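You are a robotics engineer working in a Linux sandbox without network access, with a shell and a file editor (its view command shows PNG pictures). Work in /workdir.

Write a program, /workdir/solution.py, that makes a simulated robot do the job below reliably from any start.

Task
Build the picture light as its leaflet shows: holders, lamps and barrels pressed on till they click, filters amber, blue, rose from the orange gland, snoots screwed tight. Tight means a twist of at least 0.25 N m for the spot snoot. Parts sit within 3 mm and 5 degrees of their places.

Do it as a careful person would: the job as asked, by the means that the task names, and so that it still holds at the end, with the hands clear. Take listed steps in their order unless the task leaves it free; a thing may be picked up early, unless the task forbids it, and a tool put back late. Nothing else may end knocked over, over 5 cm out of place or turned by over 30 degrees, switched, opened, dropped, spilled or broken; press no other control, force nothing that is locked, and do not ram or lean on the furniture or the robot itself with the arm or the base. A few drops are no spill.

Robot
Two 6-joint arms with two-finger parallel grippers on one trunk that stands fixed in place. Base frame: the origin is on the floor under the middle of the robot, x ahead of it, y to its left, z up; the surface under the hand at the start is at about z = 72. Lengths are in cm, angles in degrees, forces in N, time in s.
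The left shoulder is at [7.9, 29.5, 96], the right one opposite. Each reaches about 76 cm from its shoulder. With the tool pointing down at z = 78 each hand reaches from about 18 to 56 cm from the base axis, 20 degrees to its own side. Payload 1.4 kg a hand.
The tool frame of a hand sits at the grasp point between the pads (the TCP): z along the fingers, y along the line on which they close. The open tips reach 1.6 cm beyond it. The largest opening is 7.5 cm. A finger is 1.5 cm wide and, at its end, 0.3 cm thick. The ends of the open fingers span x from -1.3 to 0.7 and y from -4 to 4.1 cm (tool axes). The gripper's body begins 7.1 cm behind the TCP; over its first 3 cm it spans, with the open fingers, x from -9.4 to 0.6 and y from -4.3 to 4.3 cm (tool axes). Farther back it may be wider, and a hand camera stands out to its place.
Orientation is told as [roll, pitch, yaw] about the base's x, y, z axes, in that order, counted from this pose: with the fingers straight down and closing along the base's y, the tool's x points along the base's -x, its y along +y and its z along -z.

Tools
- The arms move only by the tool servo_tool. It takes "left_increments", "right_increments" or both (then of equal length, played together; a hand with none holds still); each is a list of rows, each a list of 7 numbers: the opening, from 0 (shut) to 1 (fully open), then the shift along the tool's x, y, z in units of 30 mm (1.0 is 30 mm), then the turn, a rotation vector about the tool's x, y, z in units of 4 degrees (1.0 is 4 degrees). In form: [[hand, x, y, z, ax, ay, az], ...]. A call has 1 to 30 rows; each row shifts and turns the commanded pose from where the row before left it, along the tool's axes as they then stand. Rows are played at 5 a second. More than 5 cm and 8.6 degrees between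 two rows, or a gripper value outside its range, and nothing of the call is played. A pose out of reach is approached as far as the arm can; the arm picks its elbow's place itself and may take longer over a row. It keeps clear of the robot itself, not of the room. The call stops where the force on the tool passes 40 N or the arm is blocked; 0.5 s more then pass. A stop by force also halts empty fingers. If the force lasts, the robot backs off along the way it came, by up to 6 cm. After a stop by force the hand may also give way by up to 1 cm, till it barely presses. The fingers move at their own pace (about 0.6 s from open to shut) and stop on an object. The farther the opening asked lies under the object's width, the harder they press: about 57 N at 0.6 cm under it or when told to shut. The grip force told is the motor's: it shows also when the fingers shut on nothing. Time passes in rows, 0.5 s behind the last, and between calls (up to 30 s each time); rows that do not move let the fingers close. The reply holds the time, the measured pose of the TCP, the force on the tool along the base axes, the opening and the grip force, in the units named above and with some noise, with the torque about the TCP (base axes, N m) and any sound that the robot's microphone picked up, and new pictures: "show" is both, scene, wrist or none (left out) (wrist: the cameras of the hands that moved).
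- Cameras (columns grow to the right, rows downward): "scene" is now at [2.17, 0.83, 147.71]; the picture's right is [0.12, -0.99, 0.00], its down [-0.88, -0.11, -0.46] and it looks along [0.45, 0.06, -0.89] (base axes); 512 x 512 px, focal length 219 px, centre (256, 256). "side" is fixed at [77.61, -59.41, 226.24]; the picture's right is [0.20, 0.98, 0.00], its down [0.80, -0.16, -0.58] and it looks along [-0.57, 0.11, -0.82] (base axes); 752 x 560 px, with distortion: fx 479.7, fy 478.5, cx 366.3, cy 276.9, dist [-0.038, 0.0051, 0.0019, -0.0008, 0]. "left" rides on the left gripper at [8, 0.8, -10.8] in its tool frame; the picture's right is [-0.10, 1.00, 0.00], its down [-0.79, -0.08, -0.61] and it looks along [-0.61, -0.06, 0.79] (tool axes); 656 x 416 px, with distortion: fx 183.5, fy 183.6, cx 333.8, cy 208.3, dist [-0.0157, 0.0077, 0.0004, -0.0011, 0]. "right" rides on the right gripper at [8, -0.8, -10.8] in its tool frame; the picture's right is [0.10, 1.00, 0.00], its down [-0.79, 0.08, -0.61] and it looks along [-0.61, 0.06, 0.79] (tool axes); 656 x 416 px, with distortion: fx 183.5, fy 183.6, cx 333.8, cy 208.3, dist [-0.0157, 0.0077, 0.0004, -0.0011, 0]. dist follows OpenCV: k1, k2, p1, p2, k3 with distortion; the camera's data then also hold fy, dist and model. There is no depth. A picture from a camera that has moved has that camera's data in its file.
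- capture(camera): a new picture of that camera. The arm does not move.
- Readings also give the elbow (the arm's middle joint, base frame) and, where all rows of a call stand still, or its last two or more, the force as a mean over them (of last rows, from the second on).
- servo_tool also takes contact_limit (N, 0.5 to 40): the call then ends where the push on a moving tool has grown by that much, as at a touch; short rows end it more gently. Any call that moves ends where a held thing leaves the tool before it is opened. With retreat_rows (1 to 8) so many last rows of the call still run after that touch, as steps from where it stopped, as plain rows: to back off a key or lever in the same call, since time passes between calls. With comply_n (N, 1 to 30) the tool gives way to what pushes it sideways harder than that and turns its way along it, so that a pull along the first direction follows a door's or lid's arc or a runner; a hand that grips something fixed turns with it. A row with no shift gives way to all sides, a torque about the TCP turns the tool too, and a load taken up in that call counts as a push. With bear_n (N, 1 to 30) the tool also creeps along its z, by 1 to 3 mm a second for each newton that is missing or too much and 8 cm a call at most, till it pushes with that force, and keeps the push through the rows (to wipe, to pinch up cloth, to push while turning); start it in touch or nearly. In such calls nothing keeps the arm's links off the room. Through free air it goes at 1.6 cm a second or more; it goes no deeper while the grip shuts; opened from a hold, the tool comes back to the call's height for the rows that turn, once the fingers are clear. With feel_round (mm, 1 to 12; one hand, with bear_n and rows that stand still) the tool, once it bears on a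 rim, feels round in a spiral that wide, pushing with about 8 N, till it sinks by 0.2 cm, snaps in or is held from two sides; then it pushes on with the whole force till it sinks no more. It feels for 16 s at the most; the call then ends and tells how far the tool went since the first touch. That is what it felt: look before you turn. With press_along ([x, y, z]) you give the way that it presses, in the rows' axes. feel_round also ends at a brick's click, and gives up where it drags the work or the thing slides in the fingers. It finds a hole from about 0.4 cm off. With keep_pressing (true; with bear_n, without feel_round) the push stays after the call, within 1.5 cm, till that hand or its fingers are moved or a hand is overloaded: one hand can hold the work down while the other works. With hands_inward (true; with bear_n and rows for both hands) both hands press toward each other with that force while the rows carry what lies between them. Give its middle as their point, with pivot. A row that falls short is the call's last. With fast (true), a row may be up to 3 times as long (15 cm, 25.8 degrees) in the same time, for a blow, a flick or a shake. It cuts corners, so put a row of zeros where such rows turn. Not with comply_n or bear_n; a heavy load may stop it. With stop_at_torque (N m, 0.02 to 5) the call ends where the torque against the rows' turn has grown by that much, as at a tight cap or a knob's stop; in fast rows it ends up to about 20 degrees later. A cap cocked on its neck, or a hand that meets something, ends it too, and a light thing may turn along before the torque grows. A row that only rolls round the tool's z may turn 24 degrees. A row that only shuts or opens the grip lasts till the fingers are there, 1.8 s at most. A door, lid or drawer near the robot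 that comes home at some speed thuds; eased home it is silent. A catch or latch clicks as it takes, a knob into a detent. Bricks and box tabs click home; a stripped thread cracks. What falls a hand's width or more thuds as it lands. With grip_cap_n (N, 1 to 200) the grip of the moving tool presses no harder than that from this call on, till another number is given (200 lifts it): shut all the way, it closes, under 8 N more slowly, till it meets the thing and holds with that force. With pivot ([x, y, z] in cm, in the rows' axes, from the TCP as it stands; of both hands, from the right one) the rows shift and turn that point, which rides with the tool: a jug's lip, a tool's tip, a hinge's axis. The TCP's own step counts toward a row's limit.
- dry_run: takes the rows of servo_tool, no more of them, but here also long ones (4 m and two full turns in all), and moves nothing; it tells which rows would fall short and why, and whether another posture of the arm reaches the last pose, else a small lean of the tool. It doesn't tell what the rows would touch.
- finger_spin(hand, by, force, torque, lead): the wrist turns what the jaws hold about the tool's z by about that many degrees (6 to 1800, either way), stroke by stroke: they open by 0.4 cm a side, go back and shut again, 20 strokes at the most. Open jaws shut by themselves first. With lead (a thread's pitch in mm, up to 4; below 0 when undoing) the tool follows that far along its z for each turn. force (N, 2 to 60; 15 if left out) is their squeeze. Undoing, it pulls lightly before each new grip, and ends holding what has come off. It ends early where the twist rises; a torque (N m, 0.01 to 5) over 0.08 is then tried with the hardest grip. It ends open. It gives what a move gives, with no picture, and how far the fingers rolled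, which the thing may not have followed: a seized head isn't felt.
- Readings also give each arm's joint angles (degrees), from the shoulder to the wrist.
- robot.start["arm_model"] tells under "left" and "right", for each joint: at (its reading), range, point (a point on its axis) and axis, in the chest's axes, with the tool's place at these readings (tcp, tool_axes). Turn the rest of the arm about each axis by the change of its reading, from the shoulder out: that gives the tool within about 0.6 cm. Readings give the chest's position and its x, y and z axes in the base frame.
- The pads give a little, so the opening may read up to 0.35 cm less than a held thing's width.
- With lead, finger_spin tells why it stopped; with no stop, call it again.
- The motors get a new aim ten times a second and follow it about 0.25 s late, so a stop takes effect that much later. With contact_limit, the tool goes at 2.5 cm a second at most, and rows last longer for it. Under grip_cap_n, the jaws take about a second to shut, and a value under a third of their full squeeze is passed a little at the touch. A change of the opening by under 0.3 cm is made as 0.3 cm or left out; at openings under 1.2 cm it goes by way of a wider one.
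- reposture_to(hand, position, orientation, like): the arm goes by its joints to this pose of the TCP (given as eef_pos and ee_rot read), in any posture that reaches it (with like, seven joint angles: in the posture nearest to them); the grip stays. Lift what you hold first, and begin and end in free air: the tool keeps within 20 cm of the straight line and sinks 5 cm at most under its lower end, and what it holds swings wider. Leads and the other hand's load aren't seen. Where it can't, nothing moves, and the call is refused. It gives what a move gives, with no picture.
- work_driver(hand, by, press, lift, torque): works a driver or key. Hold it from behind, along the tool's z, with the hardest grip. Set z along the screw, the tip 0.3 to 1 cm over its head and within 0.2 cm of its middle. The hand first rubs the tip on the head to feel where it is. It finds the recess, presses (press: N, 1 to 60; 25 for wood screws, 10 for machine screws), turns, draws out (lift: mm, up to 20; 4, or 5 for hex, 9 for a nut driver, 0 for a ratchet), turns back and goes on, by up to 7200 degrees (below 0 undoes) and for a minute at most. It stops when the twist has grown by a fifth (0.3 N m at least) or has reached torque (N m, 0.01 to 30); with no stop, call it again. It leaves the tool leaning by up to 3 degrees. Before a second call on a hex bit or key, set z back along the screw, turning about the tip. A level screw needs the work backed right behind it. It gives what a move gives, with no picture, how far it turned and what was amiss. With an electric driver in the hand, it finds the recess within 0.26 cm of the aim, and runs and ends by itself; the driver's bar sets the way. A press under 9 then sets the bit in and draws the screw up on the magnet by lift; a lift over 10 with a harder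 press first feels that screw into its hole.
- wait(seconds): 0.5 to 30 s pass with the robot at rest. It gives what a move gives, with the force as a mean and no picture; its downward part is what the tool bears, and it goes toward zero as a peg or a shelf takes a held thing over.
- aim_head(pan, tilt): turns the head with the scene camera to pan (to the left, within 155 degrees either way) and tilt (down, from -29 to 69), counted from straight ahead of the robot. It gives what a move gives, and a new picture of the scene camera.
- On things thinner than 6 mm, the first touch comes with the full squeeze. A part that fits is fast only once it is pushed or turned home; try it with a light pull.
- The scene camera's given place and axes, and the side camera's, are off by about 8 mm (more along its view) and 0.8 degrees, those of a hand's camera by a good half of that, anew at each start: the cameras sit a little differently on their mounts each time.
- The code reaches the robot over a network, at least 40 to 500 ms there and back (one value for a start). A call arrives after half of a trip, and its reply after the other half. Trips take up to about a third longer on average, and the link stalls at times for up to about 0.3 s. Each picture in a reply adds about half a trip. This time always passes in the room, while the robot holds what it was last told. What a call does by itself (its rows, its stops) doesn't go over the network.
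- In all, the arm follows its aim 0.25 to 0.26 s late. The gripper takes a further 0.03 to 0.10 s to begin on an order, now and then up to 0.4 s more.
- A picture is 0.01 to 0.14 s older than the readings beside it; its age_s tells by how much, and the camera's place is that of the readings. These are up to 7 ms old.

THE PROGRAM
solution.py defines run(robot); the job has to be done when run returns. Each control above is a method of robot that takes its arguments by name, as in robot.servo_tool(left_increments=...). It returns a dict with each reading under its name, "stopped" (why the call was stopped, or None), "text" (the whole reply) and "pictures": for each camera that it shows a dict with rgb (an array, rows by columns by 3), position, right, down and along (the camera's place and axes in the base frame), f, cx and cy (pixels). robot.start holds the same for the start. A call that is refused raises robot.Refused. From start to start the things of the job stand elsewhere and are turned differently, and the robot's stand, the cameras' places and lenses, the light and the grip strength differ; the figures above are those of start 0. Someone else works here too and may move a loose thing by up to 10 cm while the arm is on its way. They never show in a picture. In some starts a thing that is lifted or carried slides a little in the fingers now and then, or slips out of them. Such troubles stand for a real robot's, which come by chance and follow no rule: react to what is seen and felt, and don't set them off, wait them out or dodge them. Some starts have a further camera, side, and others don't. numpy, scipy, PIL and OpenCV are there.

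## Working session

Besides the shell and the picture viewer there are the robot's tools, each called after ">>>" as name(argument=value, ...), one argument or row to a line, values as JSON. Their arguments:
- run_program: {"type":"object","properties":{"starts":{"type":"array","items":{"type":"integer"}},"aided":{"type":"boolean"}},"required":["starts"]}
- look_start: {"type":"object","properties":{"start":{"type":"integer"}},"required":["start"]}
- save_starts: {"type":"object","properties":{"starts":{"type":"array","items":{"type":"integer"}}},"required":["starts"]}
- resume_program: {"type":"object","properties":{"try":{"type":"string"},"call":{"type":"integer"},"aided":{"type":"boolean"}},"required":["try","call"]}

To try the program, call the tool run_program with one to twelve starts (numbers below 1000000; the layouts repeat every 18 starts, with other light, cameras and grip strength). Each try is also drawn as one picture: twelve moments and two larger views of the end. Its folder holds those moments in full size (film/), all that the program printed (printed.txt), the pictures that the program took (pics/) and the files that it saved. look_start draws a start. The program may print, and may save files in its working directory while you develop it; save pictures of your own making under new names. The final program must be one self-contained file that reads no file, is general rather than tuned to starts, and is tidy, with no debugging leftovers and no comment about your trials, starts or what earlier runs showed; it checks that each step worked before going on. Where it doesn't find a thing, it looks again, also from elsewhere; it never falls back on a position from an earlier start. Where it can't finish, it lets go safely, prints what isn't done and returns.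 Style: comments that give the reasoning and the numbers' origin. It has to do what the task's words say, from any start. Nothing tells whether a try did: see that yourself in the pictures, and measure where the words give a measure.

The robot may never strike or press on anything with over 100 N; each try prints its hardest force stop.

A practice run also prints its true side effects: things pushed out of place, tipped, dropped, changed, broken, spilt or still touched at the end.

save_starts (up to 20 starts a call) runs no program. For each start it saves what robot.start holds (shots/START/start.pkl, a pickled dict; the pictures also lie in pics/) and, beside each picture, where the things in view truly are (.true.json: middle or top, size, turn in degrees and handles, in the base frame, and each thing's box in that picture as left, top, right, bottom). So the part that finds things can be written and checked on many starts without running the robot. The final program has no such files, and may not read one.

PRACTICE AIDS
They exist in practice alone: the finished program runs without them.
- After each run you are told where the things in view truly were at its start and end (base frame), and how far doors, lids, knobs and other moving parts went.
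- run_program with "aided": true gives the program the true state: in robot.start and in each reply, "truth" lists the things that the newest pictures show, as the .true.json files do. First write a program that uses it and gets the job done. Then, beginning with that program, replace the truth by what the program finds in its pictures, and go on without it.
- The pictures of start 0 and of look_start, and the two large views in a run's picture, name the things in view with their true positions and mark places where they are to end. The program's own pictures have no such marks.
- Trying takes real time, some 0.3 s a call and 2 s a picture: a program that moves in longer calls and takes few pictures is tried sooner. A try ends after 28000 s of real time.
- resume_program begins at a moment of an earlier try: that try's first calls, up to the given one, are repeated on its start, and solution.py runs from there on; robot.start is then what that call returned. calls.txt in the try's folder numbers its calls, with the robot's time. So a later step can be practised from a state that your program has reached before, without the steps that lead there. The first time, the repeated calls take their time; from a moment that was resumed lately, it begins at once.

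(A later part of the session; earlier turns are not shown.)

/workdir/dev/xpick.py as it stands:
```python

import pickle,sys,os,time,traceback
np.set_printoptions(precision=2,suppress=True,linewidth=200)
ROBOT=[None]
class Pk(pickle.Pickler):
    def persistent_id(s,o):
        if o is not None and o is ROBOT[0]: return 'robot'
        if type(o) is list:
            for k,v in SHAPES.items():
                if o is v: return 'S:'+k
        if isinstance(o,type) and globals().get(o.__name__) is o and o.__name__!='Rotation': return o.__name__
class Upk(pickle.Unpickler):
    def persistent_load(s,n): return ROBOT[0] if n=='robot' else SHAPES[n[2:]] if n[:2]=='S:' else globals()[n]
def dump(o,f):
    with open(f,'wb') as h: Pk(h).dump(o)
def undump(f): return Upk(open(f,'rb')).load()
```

```bash
cd /workdir; ls dev/src; wc -l dev/src/* solution.py; cat dev/sub.py; cat dev/mk.sh; cat dev/go.sh
```

```text
00_head.py
10_kin.py
20_solids.py
25_shapes.py
27_hand.py
30_view.py
32_fit.py
40_arm.py
45_motion.py
48_travel.py
50_calib.py
55_bench.py
60_plan.py
70_handling.py
75_mount.py
77_screw.py
80_survey.py
82_find.py
90_main.py
    20 dev/src/00_head.py
   148 dev/src/10_kin.py
   137 dev/src/20_solids.py
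    54 dev/src/25_shapes.py
    41 dev/src/27_hand.py
   173 dev/src/30_view.py
    63 dev/src/32_fit.py
    62 dev/src/40_arm.py
   175 dev/src/45_motion.py
   112 dev/src/48_travel.py
   134 dev/src/50_calib.py
    76 dev/src/55_bench.py
   271 dev/src/60_plan.py
   249 dev/src/70_handling.py
   297 dev/src/75_mount.py
   113 dev/src/77_screw.py
    54 dev/src/80_survey.py
   342 dev/src/82_find.py
   251 dev/src/90_main.py
  2739 solution.py
  5511 total
def sub(p,*pairs):
    s=open('/workdir/dev/src/'+p).read()
    for a,b in pairs:
        assert a in s,(p,a); s=s.replace(a,b)
    open('/workdir/dev/src/'+p,'w').write(s)
#!/bin/bash
(cat /workdir/dev/src/*.py /workdir/dev/xpick.py /workdir/dev/xbase.py; cat) > /workdir/solution.py
python3 -m pyflakes /workdir/solution.py 2>/dev/null | grep -i undefined; python3 -m py_compile /workdir/solution.py
#!/bin/bash
# go.sh [upto] [resume]
(cat /workdir/dev/xdo.py; echo "RESUME=${2:-None}"; echo "def main(robot,B,S): job(robot,B,S,${1:-7})") | /workdir/dev/mk.sh
```

```bash
cd /workdir; cat dev/src/82_find.py; cat dev/x150.py
```

```text
# ---------------------------------------------------------------------------
# Finding the parts, however they lie
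# ---------------------------------------------------------------------------

# Where, within some 3 cm, the things next to the board's right end stand in its frame.
NEIGHBOURS = {"feeder": (59, 13, 0), "stamp": (54.5, -2.5, 0), "pastels": (54.5, -13.5, 0)}
# A true part's edges match by 0.55 to 0.9. A wrong guess's stay under 0.5, or under 0.6 where
# another part lies.
FOUND, SURE = 0.53, 0.62


def floor_under(bench, points):
    """The height of the table, the board or a rack at these places."""
    eye = np.array([40, 0, 5000.0])
    rays = unit(points.reshape(-1, 3) - eye)
    return (eye[2] + cast(eye, rays, [bench.table, bench.board])[0] * rays[:, 2]).reshape(points.shape[:-1])


def best_views(views, point, count):
    """The views that show this point best: near, and clear of the picture's border and the hand."""
    def shows(view):
        corners = point + 3 * np.array([X, -X, Y, -Y, Z])
        return (view.inside(view.pixels(corners), 4).all()
                and np.isinf(cast(view.eye, unit(corners - view.eye), [view.hand])[0]).mean() > 0.7)

    return list(islice(filter(shows, sorted(views, key=lambda view: np.linalg.norm(view.eye - point))), count))


def best_guesses(views, guesses, others, shifts):
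    """Each guessed thing at the shift that suits it best, with its score; the best first."""
    scored = []
    for guess in guesses:
        scores = edge_match(views, guess, others, shifts)
        scored.append((scores.max(), guess.at(shifted(guess.frame, shifts[scores.argmax()]))))
    return sorted(scored, key=lambda pair: -pair[0])


def find_neighbours(bench, views):
    """Fit the boxes next to the board. The room of one that hardly shows is kept out of all the same."""
    for kind, place in NEIGHBOURS.items():
        guesses = [Thing(kind, bench.board.frame @ pose(place, turn(2, yaw))) for yaw in range(-9, 10, 3)]
        near, others = best_views(views, guesses[0].middle, 4), [Thing("desk", bench.board.frame), *bench.scene()]
        score, thing = best_guesses(near, guesses, others, lattice(4, 0.2))[0]
        note("neighbour", kind, round(score, 2), (inverse(bench.board.frame) @ thing.frame)[:2, 3])
        bench.neighbours.append(thing if score > 0.3 else guesses[3])


def find_leaflet(bench, views, place):
    """The room that must be left to the leaflet that stands about here."""
    board, others = bench.board.frame, [Thing("desk", bench.board.frame), *bench.scene()]
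    guesses = [Thing("leaflet", board @ place @ pose(rotation=turn(2, yaw))) for yaw in range(-6, 7)]
    shifts = np.array([[along, back, 0] for along in np.arange(-3, 3.1, 0.5) for back in np.arange(-5, 5.1, 0.15)])
    score, leaflet = best_guesses(best_views(views, (board @ place)[:3, 3], 4), guesses, others, shifts @ board[:3, :3].T)[0]
    note("leaflet", round(score, 2), (inverse(board) @ leaflet.frame)[:2, 3])
    return Thing("leaflet", leaflet.frame, LEAFLET_ROOM) if score > FOUND else unseen_leaflet(bench.board, place)


def find_gland(bench, views):
    """The slots' numbers, counted from the orange gland."""
    scores = []
    for yaw in (0, 180):
        gland = Thing("gland", bench.bar.frame @ pose(rotation=turn(2, yaw)))
        scores.append(edge_match(best_views(views, gland.middle, 8), gland, bench.scene(), lattice(0.3, 0.1)).max())
    note("gland", np.round(scores, 2))
    if max(scores) < min(scores) + 0.2:
        raise Trouble("the orange gland does not show")
    return [0, 1, 2] if scores[0] > scores[1] else [2, 1, 0]


def novelty(view, things):
    """For every other pixel: 1 where something hides the floor, 0 where not, nan where none is expected."""
    tones = view.tones[::2, ::2]
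    pixels = 2.0 * np.stack(np.meshgrid(*map(np.arange, tones.shape[1::-1])), -1).reshape(-1, 2)
    paints = cast(view.eye, view.rays(pixels), [*things, view.hand])[1].reshape(tones.shape[:2])
    result = np.full(paints.shape, np.nan, np.float32)
    for paint, likes in {WOOD: [WOOD], RACK: [RACK], TABLE: [TABLE, MAT], MAT: [TABLE, MAT]}.items():
        usual = [np.median(tones[paints == like], 0) for like in likes if np.sum(paints == like) > 100]
        if usual:
            change = tones[paints == paint] - np.array(usual)[:, None]
            light = change.mean(-1)
            # Shadows may halve the light, but they keep the hue.
            hue = np.linalg.norm(change - light[..., None], axis=-1)
            result[paints == paint] = np.clip(np.max([hue / 0.1, light / 0.2, -light / 0.35], 0).min(0) - 1, 0, 1)
    return result


def candidates(bench, views, near=None):
    """Places where the floor is hidden from all sides by something unknown, the clearest first."""
    local = np.stack(np.meshgrid(np.arange(-47, 57, 0.5), np.arange(-24, 25, 0.5), [0], indexing="ij"), -1)[:, :, 0]
    ground = apply(bench.board.frame, local)
    ground[..., 2] = floor_under(bench, ground)
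    points = np.concatenate([ground + height * Z for height in (0.8, 1.8, 3, 4.2)])
    votes, weights = np.zeros((2, *points.shape[:2]))
    things = [Thing("desk", bench.board.frame), *bench.scene(bench.table)]
    for view in views:
        pixels = view.pixels(points)
        values = cv2.remap(novelty(view, things), (pixels / 2).astype(np.float32), None, cv2.INTER_LINEAR)
        weight = (view.inside(pixels, 2) & np.isfinite(values)) * (30 / np.linalg.norm(points - view.eye, axis=-1))**2
        votes, weights = votes + weight * np.nan_to_num(values), weights + weight
    shares = np.max([cv2.GaussianBlur(layer, (0, 0), 1.8) for layer in np.split(votes / (weights + 0.2), 4)], 0)
    # A part is a blob of a few cm, where the table's edge is a line and clutter a field.
    shares -= 0.7 * np.maximum(*(cv2.morphologyEx(shares, cv2.MORPH_OPEN, np.ones(size)) for size in ((25, 1), (1, 25))))
    shares *= clearance((ground + 1.5 * Z)[..., None, :], bench.scene(bench.table, bench.board)) > 1
    shares *= near is None or np.linalg.norm(ground[..., :2] - near[:2], axis=-1) < 15
    places = []
    while shares.max() > 0.17:
        cell = np.unravel_index(shares.argmax(), shares.shape)
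        places.append(ground[cell])
        shares = shares * (np.linalg.norm(ground - ground[cell], axis=-1) > 3.5)
    return places


def attitudes(kind, toppled):
    """The poses in which a part may lie over the origin: standing, or also toppled or half off the board."""
    on_steps = {"holder": [], "lamp": [(45, 90), (90, 90), (97, 0)]}.get(kind, [(20, 0)])
    rests = [(tilt, roll) for tilt, roll, _ in RESTS[kind]] + on_steps
    poses = []
    for tilt, roll in rests if toppled else rests[:1]:
        step = 360 if tilt % 180 == 0 and kind != "holder" else 45 if tilt == 20 else 15
        for direction in np.arange(0, 180 if tilt % 180 == 0 else 360, step):
            poses.append(pose(rotation=turn(2, direction)) @ resting(kind, tilt, roll))
    return poses


def borne(bench, part, shifts):
    """Those of the shifts at which the part could rest. A lying lamp shows so faintly that it needs this check."""
    if part.kind != "lamp" or abs(part.frame[2, 2]) > 0.9:
        return shifts
    corners = apply(part.frame, part.corners)
    ends = np.array([min(corners[end], key=lambda corner: corner[2])
                     for end in (part.corners[:, 2] < 0.9, part.corners[:, 2] > 3)])
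    points = ends[:, None] + shifts
    return shifts[np.all(np.abs(points[..., 2] - floor_under(bench, points)) < 0.5, 0)]


def laid_flat(bench, part):
    """The part's pose in the nearest of its ways to rest on a level floor."""
    axis, middle = part.frame[:3, 2], part.middle
    miss = min((tilt - angle_between(axis, Z) for tilt, _, _ in RESTS[part.kind]), key=abs)
    frame = pose(middle, from_vector(miss * unit(np.cross(Z, axis)))) @ pose(-middle) @ part.frame
    corners = apply(frame, part.corners)
    floors = floor_under(bench, corners[corners[:, 2] < corners[:, 2].min() + 0.3])
    return shifted(frame, (np.percentile(floors, 70) - corners[:, 2].min()) * Z)


def grounded(bench, part):
    """The pose of a round part, at the floor's own height if it rests flat. Pictures tell heights only to 2 mm."""
    flat = laid_flat(bench, part)
    rests = angle_between(flat[:3, 2], part.frame[:3, 2]) < 2 and abs(flat[2, 3] - part.frame[2, 3]) < 0.4
    return flat if rests and part.kind not in KEYED else part.frame


def tipped(bench, part, frame):
    """The part's pose when it stands with one side on a step of the floor and the other below it."""
    points = outline(part.solids, 0.25)
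    for _ in range(3):
        middle, corners = part.at(frame).middle, apply(frame, points)
        floors, levers = floor_under(bench, corners), corners[:, :2] - middle[:2]
        # The lowest place for its weight, put a little to the low side, with no corner under the floor.
        downhill = -unit((floors - floors.mean()) @ levers)
        rise, *slopes = linprog([1, *(0.8 * downhill)], -np.c_[np.ones(len(levers)), levers], corners[:, 2] - floors,
                                bounds=[(None, None), (-0.3, 0.3), (-0.3, 0.3)]).x
        frame = pose(middle + rise * Z, from_vector(np.degrees([slopes[1], -slopes[0], 0]))) @ pose(-middle) @ frame
    return frame


def settle(bench, views, part, others):
    """Fit the part to the views, by preference in a pose that the floor explains. Returns its score."""
    fit_things(views, [part], others, (0.5, 0.5, 0.3, 6, 6, 8), (4, 3, 2, 1.5))
    guesses = [part.at(laid_flat(bench, part))]
    standing = abs(guesses[0].frame[2, 2]) > 0.9
    if standing and part.kind not in KEYED:
        frame = tipped(bench, part, guesses[0].frame)
        guesses += [part.at(frame)] * int(abs(frame[2, 2]) < 0.99)
    sharp = [fit_things(views, [guess], others, LYING[:2] + (0.1,) + LYING[3:], (4, 3, 2, 1.5)) for guess in guesses]
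    if part.solids in FACE_DOWN and sharp[0] < 0.7:
        return 0  # a highlight is as bright and round, but blurred
    # A picture may be off by 2 mm. An outline tells little of a standing part's tilt.
    bonus = 0.12 if standing else 0.04
    guesses = [part, *(guess for guess in guesses if np.linalg.norm(guess.middle - part.middle) < 1)]
    scores = np.array([edge_match(views, guess, others, lattice(0.2, 0.1), apart=True)[0] for guess in guesses])
    scores[1:] += bonus
    part.frame = guesses[scores.argmax()].frame
    return scores.max() - bonus * (scores.argmax() > 0)


def right_hue(views, part):
    """Whether a filter shows its own hue rather than another's; their edges may be mistaken."""
    if part.kind not in FILTERS:
        return True
    points = part.middle + 0.7 * (apply(part.frame, part.corners) - part.middle)
    tones = np.log(np.concatenate([view.sample(view.pixels(points)) for view in views]).clip(0) + 15)
    return FILTERS[(np.median(tones, 0) - COLOURS[TINTS]).std(1).argmin()] == part.kind


def identify(bench, views, place, toppled, hints=()):
    """The missing part that fits best near this place, and how well."""
    views, others = best_views(views, place + 2 * Z, 6), [Thing("desk", bench.board.frame), *bench.scene()]
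    shifts = lattice(2.7 if toppled else 2, 0.225)
    guesses = [as_seen(kind, shifted(attitude, [*place[:2], floor]), FAR_SHAPES)
               for floor in np.unique(floor_under(bench, place + shifts).round(1))
               for kind in sorted(set(bench.missing)) for attitude in attitudes(kind, toppled)]
    searches = [(guess, borne(bench, guess, shifts)) for guess in guesses]
    best = sorted((best_guesses(views[:3], [guess], others, own)[0] for guess, own in searches if len(own)),
                  key=lambda fit: -fit[0])[:6 if toppled else 2]
    parts = [*hints, *(part for score, part in best if score > 0.3)]
    fits = [(settle(bench, views, part, others) * right_hue(views, part), part) for part in parts if len(views) > 1]
    return max((fit for fit in fits if clearance(fit[1].middle[None], bench.scene(bench.board)) > 0.8),
               key=lambda fit: fit[0], default=(0, None))


def thread_on_top(views, barrel, others):
    """By how much the barrel's top end shows its thread, a darker band 7 mm wide, more than its bottom does."""
    outwards = turn(2, np.arange(0, 360, 10)) @ X
    # The bands' middles, each followed by plain wall next to it.
    rings = apply(barrel.frame, 2.5 * outwards + np.array([4.55, 3.8, 0.4, 1.15])[:, None, None] * Z)
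    bands = [[], []]
    for view in views:
        rays, pixels = rings - view.eye, view.pixels(rings)
        hidden = cast(view.eye, unit(rays.reshape(-1, 3)), [view.hand, *others])[0].reshape(4, -1) < np.linalg.norm(rays, axis=-1)
        shown = (np.sum(unit(rays) * (outwards @ barrel.frame[:3, :3].T), -1) < -0.45) & view.inside(pixels, 2) & ~hidden
        tones = np.log(view.sample(pixels).mean(-1).clip(0) + 15)
        for band, k in zip(bands, (0, 2)):
            band.extend((tones[k + 1] - tones[k])[shown[k] & shown[k + 1]])
    top, bottom = (np.median([0, 0, 0, *band]) for band in bands)
    return top - bottom


def add_loose(bench, views, part):
    """Note a part as found. A barrel's outline is the same either way up; one that stands is taken to stand right."""
    part = Thing(part.kind, grounded(bench, Thing(part.kind, part.frame)))
    if part.kind == "barrel":
        lying = abs(part.frame[2, 2]) < 0.7
        if (thread_on_top(best_views(views, part.middle, 6), part, bench.scene()) if lying else part.frame[2, 2]) < 0:
            part.frame = part.frame @ pose(4.95 * Z, turn(0, 180))
    bench.loose.append(part)


def fitted(bench, views):
    views = list(filter(None, views))
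    for view in views:
        fit_camera(view, [bench.bar, bench.board], bench.scene())
    return views


def views_of(bench, place, distance, lean=0):
    """Pictures of the place from three sides, by the nearer free hand."""
    arm = min(bench.arms, key=lambda arm: np.linalg.norm(place - arm.base[:3, 3]) + 100 * bool(arm.held))
    out = heading(place - arm.base[:3, 3])
    return fitted(bench, (bench.look_at(arm, place, distance, lean + more, out + yaw)
                          for more, yaw in ((0, -70), (25, 0), (0, 70))))


def find_parts(bench, views, near=None, least_score=FOUND):
    """Add to the loose parts those of the missing ones that these views lead to."""
    for place in candidates(bench, views, near):
        score, part = identify(bench, views, place, False)
        if score > SURE and angle_between(part.frame[:3, 2], Z) < 2:
            add_loose(bench, views, part)
    # What does not plainly stand upright is looked at from close by.
    places, looked = candidates(bench, views, near)[:48] if bench.missing else [], []
    for first in range(0, len(places), 6):
        guesses = [identify(bench, views, place, True) for place in places[first:first + 6]]
        for score, guess in sorted(guesses, key=lambda fit: -fit[0]):
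            if score < least_score - 0.08 or not bench.missing or clearance(guess.middle[None], bench.loose + looked) < 0.8:
                continue
            place = np.r_[guess.middle[:2], floor_under(bench, guess.middle)]
            hints = [guess.at(guess.frame)] * (guess.kind in bench.missing)
            more = views_of(bench, guess.middle, 19) + views
            close, part = identify(bench, more, place, True, hints)
            note("lying?", place, round(score, 2), guess.kind, round(close, 2), part and (part.kind, int(angle_between(part.frame[:3, 2], Z))))
            looked.append(guess)
            if close > least_score:
                add_loose(bench, more, part)


def on_socket(bench, views, kind, slot):
    """A part of this kind as it would lie on or in its socket, and how well the views show it there."""
    seat, entry, fits = seat_of(bench, kind, slot), KINDS[kind].entry, []
    upright = [[0, 0, share * entry, 0, 0, 0] for share in (0, 0.5, 1)]
    on_rim = [np.r_[0, 0, 0.7 * entry, 13 * axis] for axis in turn(2, np.arange(0, 360, 45)) @ X]
    for steps in (upright, on_rim):
        guesses = [Thing(kind, nudged(seat, np.array(step))) for step in steps]
        part = best_guesses(views, guesses, bench.scene(), lattice(1, 0.1))[0][1]
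        fit_things(views, [part], bench.scene(), (0.3, 0.3, 0.3, 0.6, 0.6, 3), (3, 2, 1.5))
        # The tilt shows in the outline's shape, so each picture may shift the part a little.
        sharp = [fit_things([view], [part.at(part.frame)], bench.scene(), (0.1,) * 6, (3, 2, 1.5)) for view in views]
        fits.append((np.mean(sharp), part))
    note("socket fits", [(round(score, 2), round(angle_between(part.frame[:3, 2], Z), 1), round(part.frame[2, 3] - seat[2, 3], 2)) for score, part in fits])
    part = max(fits, key=lambda fit: fit[0])[1]
    return edge_match(views, part, bench.scene(), lattice(0.1, 0.1), apart=True)[0], part


def toppled_on_holder(bench, views, slot):
    """A lamp that has fallen over on top of this holder, in a list that is empty if none shows there."""
    holder = bench.stations[slot]["holder"]
    socket, top = Thing("holder", holder.frame, holder.solids[4:]), holder.frame[:3, 3] + 5.95 * Z
    guesses = [as_seen("lamp", shifted(pose(rotation=turn(2, direction)) @ resting("lamp", 68, 90), top - sunk * Z), FAR_SHAPES)
               for direction in range(0, 360, 15) for sunk in (0, 0.4)]
    fits = [(fit_things(views, [lamp], bench.scene(), (0.5, 0.5, 0.3, 6, 6, 8), (4, 3, 2, 1.5)), lamp)
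            for _, lamp in best_guesses(views, guesses, bench.scene(), lattice(1.5, 0.15))[:3]]
    share, lamp = max(fits, key=lambda fit: fit[0])
    # A bare socket's outline may pass for a lamp's; but then the edges that the lamp would hide show best.
    bare, covered = (edge_match(views, socket, bench.scene(holder) + more, lattice(0.2, 0.1), apart=True)[0]
                     for more in ([], [lamp]))
    note("on holder?", slot, round(share, 2), round(bare, 2), round(covered, 2))
    return [Thing("lamp", lamp.frame)] * int(share > 0.7 and covered > bare - 0.05)


def find_bar_again(bench):
    """Look for a bar that has been moved by up to 10 cm."""
    views, before = views_of(bench, bench.bar.middle, 30), bench.bar.frame
    score = find_bar(bench, views, 10.5) if views else 0
    note("bar again", round(score, 2), bench.bar.frame[:2, 3] - before[:2, 3])
    if score < 0.35:
        bench.bar.frame = before
        stand_up(bench)
        raise Trouble("the bar was not found again")
    bench.bar_lost = False


def find_again(bench, kind, slots, failures):
    """Look for a missing part: first round its last known place, then everywhere.

    After each failure it looks from another side, and goes by a fainter likeness.
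    """
    count, near, least_score = bench.missing.count(kind), bench.last_place, FOUND - 0.025 * min(failures, 4)
    if near is not None:
        views = views_of(bench, np.r_[near[:2], BOARD_TOP + 3], 27)
        for slot in slots:
            score, part = on_socket(bench, views, kind, slot)
            note("on socket?", slot, round(score, 2))
            if score > SURE and kind in bench.missing:
                bench.loose.append(part)
            elif kind == "lamp" and kind in bench.missing:
                bench.loose += toppled_on_holder(bench, views, slot)
        find_parts(bench, views, near, least_score)
    if bench.missing.count(kind) == count:
        if failures:  # it may have been taken for another toppled part
            bench.loose = [part for part in bench.loose if part.frame[2, 2] > 0.9]
        find_parts(bench, fitted(bench, overview(bench, (0, 40, -40)[failures % 3])), None, least_score)
def stack_truth(rep,at):
    return ' '.join('%s%s t%s'%(t['name'][-6:],t['centre'],t.get('tilt')) for t in rep.get('truth',[]) if t['name']=='ceiling bar' or (t['name'] in('lamp holder','spot snoot') and np.hypot(*(np.array(t['centre'][:2])-at[:2]))<4))
def lean_of_stack(bench,slot):
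    stand_up(bench);stack=list(bench.stations[slot].values())
    views=views_of(bench,stack[-1].middle,17,lean=25)
    for v in views: v.place();fit_camera(v,[bench.board],bench.scene())
    find_bar(bench,views,1.5)
    for v in views: fit_camera(v,[bench.bar],bench.scene())
    up=stack[-1].middle
    q=fit_things(views,stack,bench.scene(),(0.05,0.05,0.04,3,3,1.5),(8,6,4,3,2,1.5),stack[0].frame@pose(0.6*Z))
    note('LEAN',slot,round(q,2),stack[-1].middle-up,round(angle_between(stack[-1].frame[:3,2],Z),1),stack_truth(views[-1].arm.reply,up))
    return stack[-1].middle-up
def setup(robot):
    B=undump('/workdir/runs/049_start150/off.ck');BENCH[0]=B
    for a in B.arms: a.robot=robot;a.read(robot.start)
    for a in B.arms: a.forget_aim()
    B.loose=[]
    for k in KINDS:
        for s in ([FILTERS.index(k)] if k in FILTERS else range(3)):
            p=B.stations[s][k]=Thing(k,seat_of(B,k,s));p.fast=True;p.turned=0
    return B
def main(robot,B,S):
    off=lean_of_stack(B,0)*[1,1,0]
    sc=Screwing(B,0);arm=sc.arm;arm.opening=FULL_OPENING;mid=(sc.first+sc.last)/2;tool=shifted(sc.tools(mid),off)
    go_above(B,arm,tool,APPROACH);look_round(B,arm);reach_for(arm,tool)
    c=B.stations[0]['snoot'].middle
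    def look(tag): note(tag,(arm.tool-tool)[:3,3],arm.state.force,stack_truth(arm.robot.capture(camera=arm.side),c))
    up=B.stations[0]['snoot'].middle
    def tryit(f,*a):
        try: f(*a)
        except Trouble as t: note('T',t)
    def wig(shift,down):
        goal=backward(arm.base,shifted(arm.tool,shift));anchor=arm.state.joints+goal-arm.joints
        k=np.arange(1,29);circle=(8*np.minimum(k/4,1)*(1-k/28))[:,None]*(turn(2,45*k)@X)
        F=circle-down*np.minimum(k/8,1)[:,None]*Z
        arm.send(arm.state.joints+np.minimum(k/4,1)[:,None]*(anchor-arm.state.joints)+arm.lead(arm.joints,up,F),2)
        return anchor
    def ramp(a,b,anchor): arm.send(anchor+np.outer(np.linspace(a,b,4)[1:],arm.lead(arm.joints,up,-Z)),2)
    arm.grip(0);look('gripped');home=(tool[:3,3]-off)
    tryit(wig,-off,18);look('wiggled');anchor=backward(arm.given_base,arm.aim)-arm.lead(arm.joints,up,-18*Z)
    for a,b in ((18,24),(24,30),(30,35)): tryit(ramp,a,b,anchor);look('ramp %d'%b)
    tryit(ramp,30,2,anchor);look('unload');arm.grip(FULL_OPENING);look('open')
    for F in ([0,-12,-3],[-11,0,-3]):
        arm.grip(0);t0=arm.tool[:3,3].copy();a=arm.state.joints
        tryit(arm.send,a+np.outer([.5,.8,1],arm.lead(arm.joints,up,np.array(F,float))),2);look('tilted')
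        arm.send(arm.state.joints,2);look('eased')
        tryit(wig,(t0-arm.tool[:3,3])*[1,1,0],18);look('wiggled');anchor=backward(arm.given_base,arm.aim)-arm.lead(arm.joints,up,-18*Z)
        tryit(ramp,18,2,anchor);look('unload');arm.grip(FULL_OPENING);look('open')
_Bench0=Bench
def run(robot):
    OUT[0]=open('out.txt','w');robot=ROBOT[0]=Spy(robot)
    try: main(robot,setup(robot),None)
    except Exception: traceback.print_exc(file=OUT[0])
    OUT[0].flush()
```

```bash
cd /workdir; cat dev/src/00_head.py dev/src/90_main.py dev/src/77_screw.py
```

```text
"""Build the three-spot picture light with two soft arms and their hand cameras.

The hand cameras first find the bar and the board, which also tells the arms' own errors, and
then each part, by fitting solid models to the edges in the pictures. The parts go on in the
leaflet's order. Each step is checked before the next: holders, lamps and barrels by their click,
filters by a look at their height and tilt, snoots by the twist that they bear. After a setback
the program looks again and plans anew.
"""
from collections import namedtuple
from contextlib import suppress
from functools import cached_property
from itertools import islice, permutations, product

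import cv2
import numpy as np
from scipy.optimize import linprog
from scipy.signal import fftconvolve
from scipy.spatial import ConvexHull
from scipy.spatial.transform import Rotation



# ---------------------------------------------------------------------------
# The job
# ---------------------------------------------------------------------------

EASY = 4  # up to this cost, no better way is looked for
# Besides planned checks, a fit may fail outright on a picture that shows nothing of what is expected.
SETBACKS = (Trouble, ValueError, IndexError, cv2.error)


def back_off(bench):
    """After trouble: learn whether the hands still hold their parts, and raise them."""
    for arm in bench.arms:
        arm.failed, arm.task = arm.failed + [arm.task] * (arm.task is not None), None
        if arm.held and abs(arm.state.width - arm.held.hold.width) > 0.5:
            bench.last_place, arm.held = arm.tool[:3, 3], None
        if not arm.held and arm.state.grip > 5:
            with suppress(Trouble):
                arm.grip(arm.state.width + 2)
        if arm_room(arm, arm.joints, arm.state.width, bench.scene(), enough=6) < 5:
            with suppress(Trouble):
                arm.follow(arm.line_to(shifted(arm.tool, APPROACH * Z)), 1.0, contact_limit=25)


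class Stage:
    """One step of the leaflet: a part of this kind goes on at each of the slots."""

    def __init__(self, bench, kind, slots):
        self.bench, self.kind, self.all_slots = bench, kind, slots
        self.plan, self.spare, self.troubles, self.last_trouble = None, {}, 0, "too many steps"

    @property
    def slots(self):
        return [slot for slot in self.all_slots if self.kind not in self.bench.stations[slot]]

    @property
    def unfinished(self):
        stations = self.bench.stations
        return [slot for slot in self.all_slots if slot in self.slots or not stations[slot][self.kind].fast]

    def fetch(self, plan):
        """Take up the part of this plan."""
        cost, arm, hold, grip = plan.first_grasp()
        if cost > EASY:
            plan.allow_stops()
            cost, arm, hold, grip = plan.first_grasp()
        note("FETCH", self.kind, plan.part.middle, "tilt", int(angle_between(plan.part.frame[:3, 2], Z)), "slot", plan.slot, arm.side, "cost", round(cost, 1), "lean", lean_of(grip).round(), "width", hold.width)
        if cost == np.inf:
            self.bench.lose(plan.part)
            raise Trouble(f"no hand can get at the {self.kind}")
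        self.plan = plan
        # A part that is found at its place again and again is there, though it shows badly.
        take(self.bench, arm, plan.part, hold, grip, least_likeness(plan.part) - 0.03 * min(self.troubles, 4))

    def choose(self):
        """Share out the parts among the slots, and begin with one that lies in the others' way, or the easiest."""
        parts = [part for part in self.bench.loose if part.kind == self.kind]
        plans = [{slot: Plan(self.bench, part, slot) for slot in self.slots} for part in parts]
        costs = [{slot: min(plan.first_grasp()[0], 12) for slot, plan in own.items()} for own in plans]
        totals = {slots: sum(own[slot] for own, slot in zip(costs, slots)) for slots in permutations(self.slots, len(parts))}
        best = min(totals, key=totals.get)
        k = min(range(len(parts)), key=lambda k: (not perched(parts[k]), costs[k][best[k]]))
        self.spare = {slot: min(total for slots, total in totals.items() if slots[k] == slot) - costs[k][slot]
                      for slot in self.slots}
        return plans[k][best[k]]

    def best_seat(self, arm, keyed):
        """The cost, slot and turn with which the held part is best mounted, minding the other parts."""
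        seats = [(*(values[0] for values in seat_costs(self.bench, arm, arm.held, slot, arm.held.grip[None], keyed)), slot)
                 for slot in self.slots]
        return min(seats, key=lambda seat: seat[0] + self.spare[seat[2]])

    def set_aside(self, arm, limit=np.inf):
        """Put the held part down, unless that costs more than the limit."""
        cost, frame = self.plan.best_stop(arm)
        note("stop?", round(cost, 1), round(limit, 1), frame[:3, 3], int(angle_between(frame[:3, 2], Z)))
        if cost <= limit:
            put_down(self.bench, arm, frame if cost < np.inf else any_stop(self.bench, arm))
        return cost <= limit

    def stand_by(self, arm):
        """Stand a lamp with its pins in a holder's slot, to be taken from a side that suits its plug."""
        lamp, (_, spin, slot) = arm.held, self.best_seat(arm, False)
        mounting = Mounting(self.bench, arm, slot, spin)
        mounting.enter(fix=False)
        lamp.frame = shifted(mounting.seat, KINDS["lamp"].entry * Z)
        self.bench.loose.append(lamp)
        let_go(arm)

    def deliver(self, arm):
        """Mount the held part, or put it down where it can be taken better."""
        bench, part = self.bench, arm.held
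        cost, spin, slot = self.best_seat(arm, self.kind == "holder")
        # A part that sits askew between the pads, or has failed to go in, is better taken anew.
        askew = np.degrees(np.arcsin(part.grip[1, 2]))
        fit_for_mounting = part.hold is self.plan.hold and part.tries < 2
        cost = cost + self.plan.doubt + (askew / 3)**2 + 7 * part.tries if fit_for_mounting else np.inf
        if cost > EASY and self.set_aside(arm, cost):
            return
        part.tries += 1
        if self.kind == "lamp":
            see_plug(bench, arm)
            least, (cost, spin, slot) = cost, self.best_seat(arm, True)
            if cost > least + STANDING_BY:
                self.stand_by(arm)
                return
        note("MOUNT", self.kind, slot, "cost", round(cost, 1), "spin", spin)
        Mounting(bench, arm, slot, spin).mount()
        part.frame, part.fast, part.turned = seat_of(bench, self.kind, slot), self.kind in CLICKING, 0
        bench.stations[slot][self.kind], bench.stops_made = part, []
        let_go(arm)

    def inspect(self, slot, highest, steepest):
        """See that a part lies on its barrel within these bounds; if not, it is to be mounted anew."""
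        bench, station = self.bench, self.bench.stations[slot]
        views = views_of(bench, station[self.kind].middle, 17, lean=25)
        mounted = station.pop(self.kind)
        fit_things(views, list(station.values()), bench.scene(), (0.12, 0.12, 0.04, 1.5, 1.5, 1.5), (4, 3, 2, 1.5),
                   station["holder"].frame @ pose(0.6 * Z))
        score, part = on_socket(bench, views, self.kind, slot)
        height, tilt = (part.frame - seat_of(bench, self.kind, slot))[2, 3], angle_between(part.frame[:3, 2], Z)
        note("INSPECT", self.kind, round(score, 2), round(height, 2), round(tilt, 1), len(views), truth_near(views[-1].arm.reply, part.middle, 1.5, self.kind))
        if score > 0.42 and height < highest and tilt < steepest:
            station[self.kind] = mounted
            return
        bench.loose += [part] * int(score > FOUND)
        bench.last_place = part.middle
        raise Trouble(f"the {self.kind} does not lie as it should on its barrel")

    def finish(self, slot):
        """Make sure of a filter, or screw a snoot tight."""
        part = self.bench.stations[slot][self.kind]
        if self.kind == "snoot":
            # From the rim it drops in as it is turned. If it has not after four turns, its thread is not in.
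            self.inspect(slot, OVER_FILTER if part.turned < 1400 else 0.45, 16)
            Screwing(self.bench, slot).tighten()
        else:
            # With one side on the rim, a filter is 0.3 cm too high and tilted by 8 degrees or more.
            self.inspect(slot, 0.22, 6)
            part.fast = True

    def step(self):
        bench = self.bench
        holding = [arm for arm in bench.arms if arm.held]
        placed = [slot for slot in self.unfinished if slot not in self.slots]
        if bench.bar_lost:
            find_bar_again(bench)
        elif holding:
            self.deliver(holding[0])
        elif placed:
            self.finish(placed[0])
        elif self.kind in bench.missing and (bench.last_place is not None or bench.missing.count(self.kind) == len(self.slots)):
            find_again(bench, self.kind, self.slots, self.troubles)
            bench.last_place = None
            if bench.missing.count(self.kind) == len(self.slots):
                raise Trouble(f"no {self.kind} was found")
        else:
            self.fetch(self.choose())

    def carry_out(self):
        for _ in range(20 * len(self.all_slots)):
            if not self.unfinished or self.troubles > 5 + 3 * len(self.all_slots):
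                break
            try:
                self.step()
            except SETBACKS as trouble:
                note("TROUBLE", trouble, "" if isinstance(trouble, Trouble) else traceback.format_exc())
                print(f"Setback with the {self.kind}: {trouble}.")
                self.troubles, self.last_trouble = self.troubles + 1, trouble
                back_off(self.bench)
            after_step(self)
        return not self.unfinished


def clear_behind(bench):
    """Bring forward the parts that the growing light would put out of reach."""
    def ease(part):
        hold = KINDS[part.kind].hold
        return handling(bench, part, part.frame[None], grips_of(part.kind, hold), hold).min()

    for part in [part for part in bench.loose if part.kind != "holder"]:
        now = ease(part)
        for slot, station in enumerate(bench.stations):
            for kind in list(KINDS)[:list(KINDS).index(part.kind) + 1]:
                station[kind] = Thing(kind, seat_of(bench, kind, slot))
        later = ease(part)
        bench.stations = [{}, {}, {}]
        if later > max(now + 2, EASY):
            stage = Stage(bench, part.kind, [])
            try:
                stage.fetch(Plan(bench, part, None))
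            except SETBACKS:
                back_off(bench)
            empty_hands(stage)


def empty_hands(stage):
    """Put down what a hand holds: at a good place if that works, else wherever it comes to rest."""
    for arm in stage.bench.arms:
        for _ in range(3):
            try:
                if arm.held:
                    stage.set_aside(arm)
            except SETBACKS:
                back_off(stage.bench)


def prepare(bench):
    """Find everything; returns the slots in their order from the gland."""
    TAG[0] = "cal"
    views = calibrate(bench)
    TAG[0] = "survey"
    survey(bench, views)
    TAG[0] = "close"; pickle.dump(bench.calibration.numbers, open("cal.pkl", "wb"))
    order = find_gland(bench, views)
    find_neighbours(bench, views)
    find_parts(bench, views)
    if bench.missing:
        find_parts(bench, fitted(bench, overview(bench, 40)) + views)
    TAG[0] = None; compare(bench); checkpoint("found", order)
    return order


def stages_for(bench, order):
    return [Stage(bench, kind, [order[FILTERS.index(kind)]] if kind in FILTERS else order) for kind in KINDS]


def build(bench):
    """Follow the leaflet, step by step. Returns what is left undone."""
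    try:
        order = prepare(bench)
    except SETBACKS as trouble:
        return f"nothing is mounted, since {trouble}"
    clear_behind(bench)
    stages = stages_for(bench, order)
    for stage in stages:
        if not stage.carry_out():
            empty_hands(stage)
            left = ", ".join(f"{len(own.unfinished)} x {own.kind}" for own in stages if own.unfinished)
            return f"still to mount: {left} ({stage.last_trouble})"
    return None


def run(robot):
    bench = Bench(robot)
    undone = build(bench)
    for arm in bench.arms:
        with suppress(Trouble):
            bench.clear_away(arm)
    print(f"Not done: {undone}." if undone else "The picture light is built.")


class Screwing:
    """Turns a snoot that sits on its barrel till it is tight.

    Its thread is right-handed and three turns long. A far snoot is reached only with the hand
    leaning, so the strokes go about the snoot's axis and not about the tool's.
    """

    HOLD = KINDS["snoot"].hold
    OPENING = HOLD.width + 1.4
    TIGHT = 0.38  # N m over the twist of free turning: the 0.25 asked, and more than the reading's error

    def __init__(self, bench, slot):
        self.bench, self.snoot, self.free_twists = bench, bench.stations[slot]["snoot"], [0.09]
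        stand_up(bench)
        swings, options = np.arange(-130, 131, 10), []
        for self.arm in bench.arms:
            for self.lean in range(-30, 51, 5):
                costs = cramp(bench, self.arm, self.tools(swings), self.OPENING, bench.stations[slot].values())
                # Long strokes are quicker. Their last 10 degrees are kept for drawing tight.
                options += [(costs[low:high + 1].max() + 30 / (high - low - 1),
                             self.arm, self.lean, swings[high], swings[low + 1])
                            for low in range(len(swings)) for high in range(low + 3, min(low + 14, len(swings)))]
        cost, self.arm, self.lean, self.first, self.last = min(options, key=lambda option: option[0])
        note("sweep", round(cost, 1), self.arm.side, self.lean, self.first, self.last)
        if cost == np.inf:
            raise Trouble("no hand has room to turn the snoot")

    @property
    def outward(self):
        return heading(self.snoot.frame[:3, 3] - self.arm.base[:3, 3])

    @property
    def swing(self):
        return wrapped(heading(self.arm.tool[:3, 1]) - 90 - self.outward)

    @property
    def twist(self):
        """What resists the turn about the snoot's axis, in N m."""
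        state, lever = self.arm.state, self.arm.tool[:3, 3] - self.snoot.frame[:3, 3]
        return state.torque[2] + np.cross(lever, state.force)[2] / 100

    def tools(self, swings):
        return pose(self.snoot.frame[:3, 3] + 0.15 * Z) @ inverse(grip_at(self.HOLD, self.lean, self.outward + swings))

    def swing_to(self, goal, pace, **options):
        """Take the hand round the snoot, `pace` degrees a row."""
        swings = np.linspace(self.swing, goal, int(abs(goal - self.swing) / 7.5) + 2)[1:]
        self.arm.follow(list(backward(self.arm.base, self.tools(swings))), pace / 2, rest=2, **options)

    def grasp_at(self, swing):
        if self.arm.state.grip > 5:
            self.arm.grip(self.OPENING)
        self.swing_to(swing, 8)
        self.arm.grip(0)
        if abs(self.arm.state.width - self.HOLD.width) > 0.4:
            raise Trouble("the fingers did not close on the snoot")

    def draw_tight(self):
        """Turn on in small steps, and tell whether the twist comes."""
        twists = []
        for goal in self.swing - 1.5 * np.arange(1, 8):
            self.swing_to(goal, 1.5, push=5)
            twists.append(self.twist - np.median(self.free_twists))
            if min(twists[-2:]) > self.TIGHT and len(twists) > 1:
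                break
        note("draw", np.round(twists, 2), tr(self.arm, self.snoot.frame[:3, 3]))
        # Where the barrel turns along in its holder first, the twist stays lower.
        return np.mean(twists[-2:]) > 0.28

    def stroke(self):
        """One stroke clockwise. Tells whether the snoot then holds."""
        self.grasp_at(self.first)
        if self.snoot.turned < 150:  # it may still hang on the rim
            self.arm.wiggle(self.snoot.frame[:3, 3], 4.5)
        start, holds = self.swing, False
        while not holds and self.swing > self.last + 4:
            try:
                # A stop comes 0.25 s late, so the last half turn goes slowly.
                self.swing_to(self.last, 8 if self.snoot.turned + start - self.last < 950 else 2, push=5, stop_at_torque=0.2)
                self.free_twists.append(self.twist)
                break
            except Trouble:
                holds = self.draw_tight()
        self.snoot.turned += start - self.swing
        note("stroke", round(self.snoot.turned), round(self.twist, 2), self.arm.state.force, tr(self.arm, self.snoot.frame[:3, 3]))
        return holds

    def undo(self):
        while self.snoot.turned > -60:
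            self.grasp_at(self.last)
            self.swing_to(self.first, 8, stop_at_torque=0.8)
            self.snoot.turned -= self.first - self.last

    def tighten(self):
        """Turn the snoot till it is tight, for four turns at most."""
        arm, holds, limit = self.arm, False, self.snoot.turned + 1440
        arm.opening = FULL_OPENING
        go_above(self.bench, arm, self.tools(self.first), APPROACH)
        look_round(self.bench, arm)
        reach_for(arm, self.tools(self.first))
        while not holds and self.snoot.turned < limit:
            holds = self.stroke()
        if holds and self.snoot.turned < 800:  # it has jammed askew
            self.undo()
            holds = False
        self.snoot.fast = holds
        with suppress(Trouble):
            self.swing_to(self.swing + 1, 1)
        let_go(arm)
        if not holds:
            raise Trouble("the snoot did not come tight")
```

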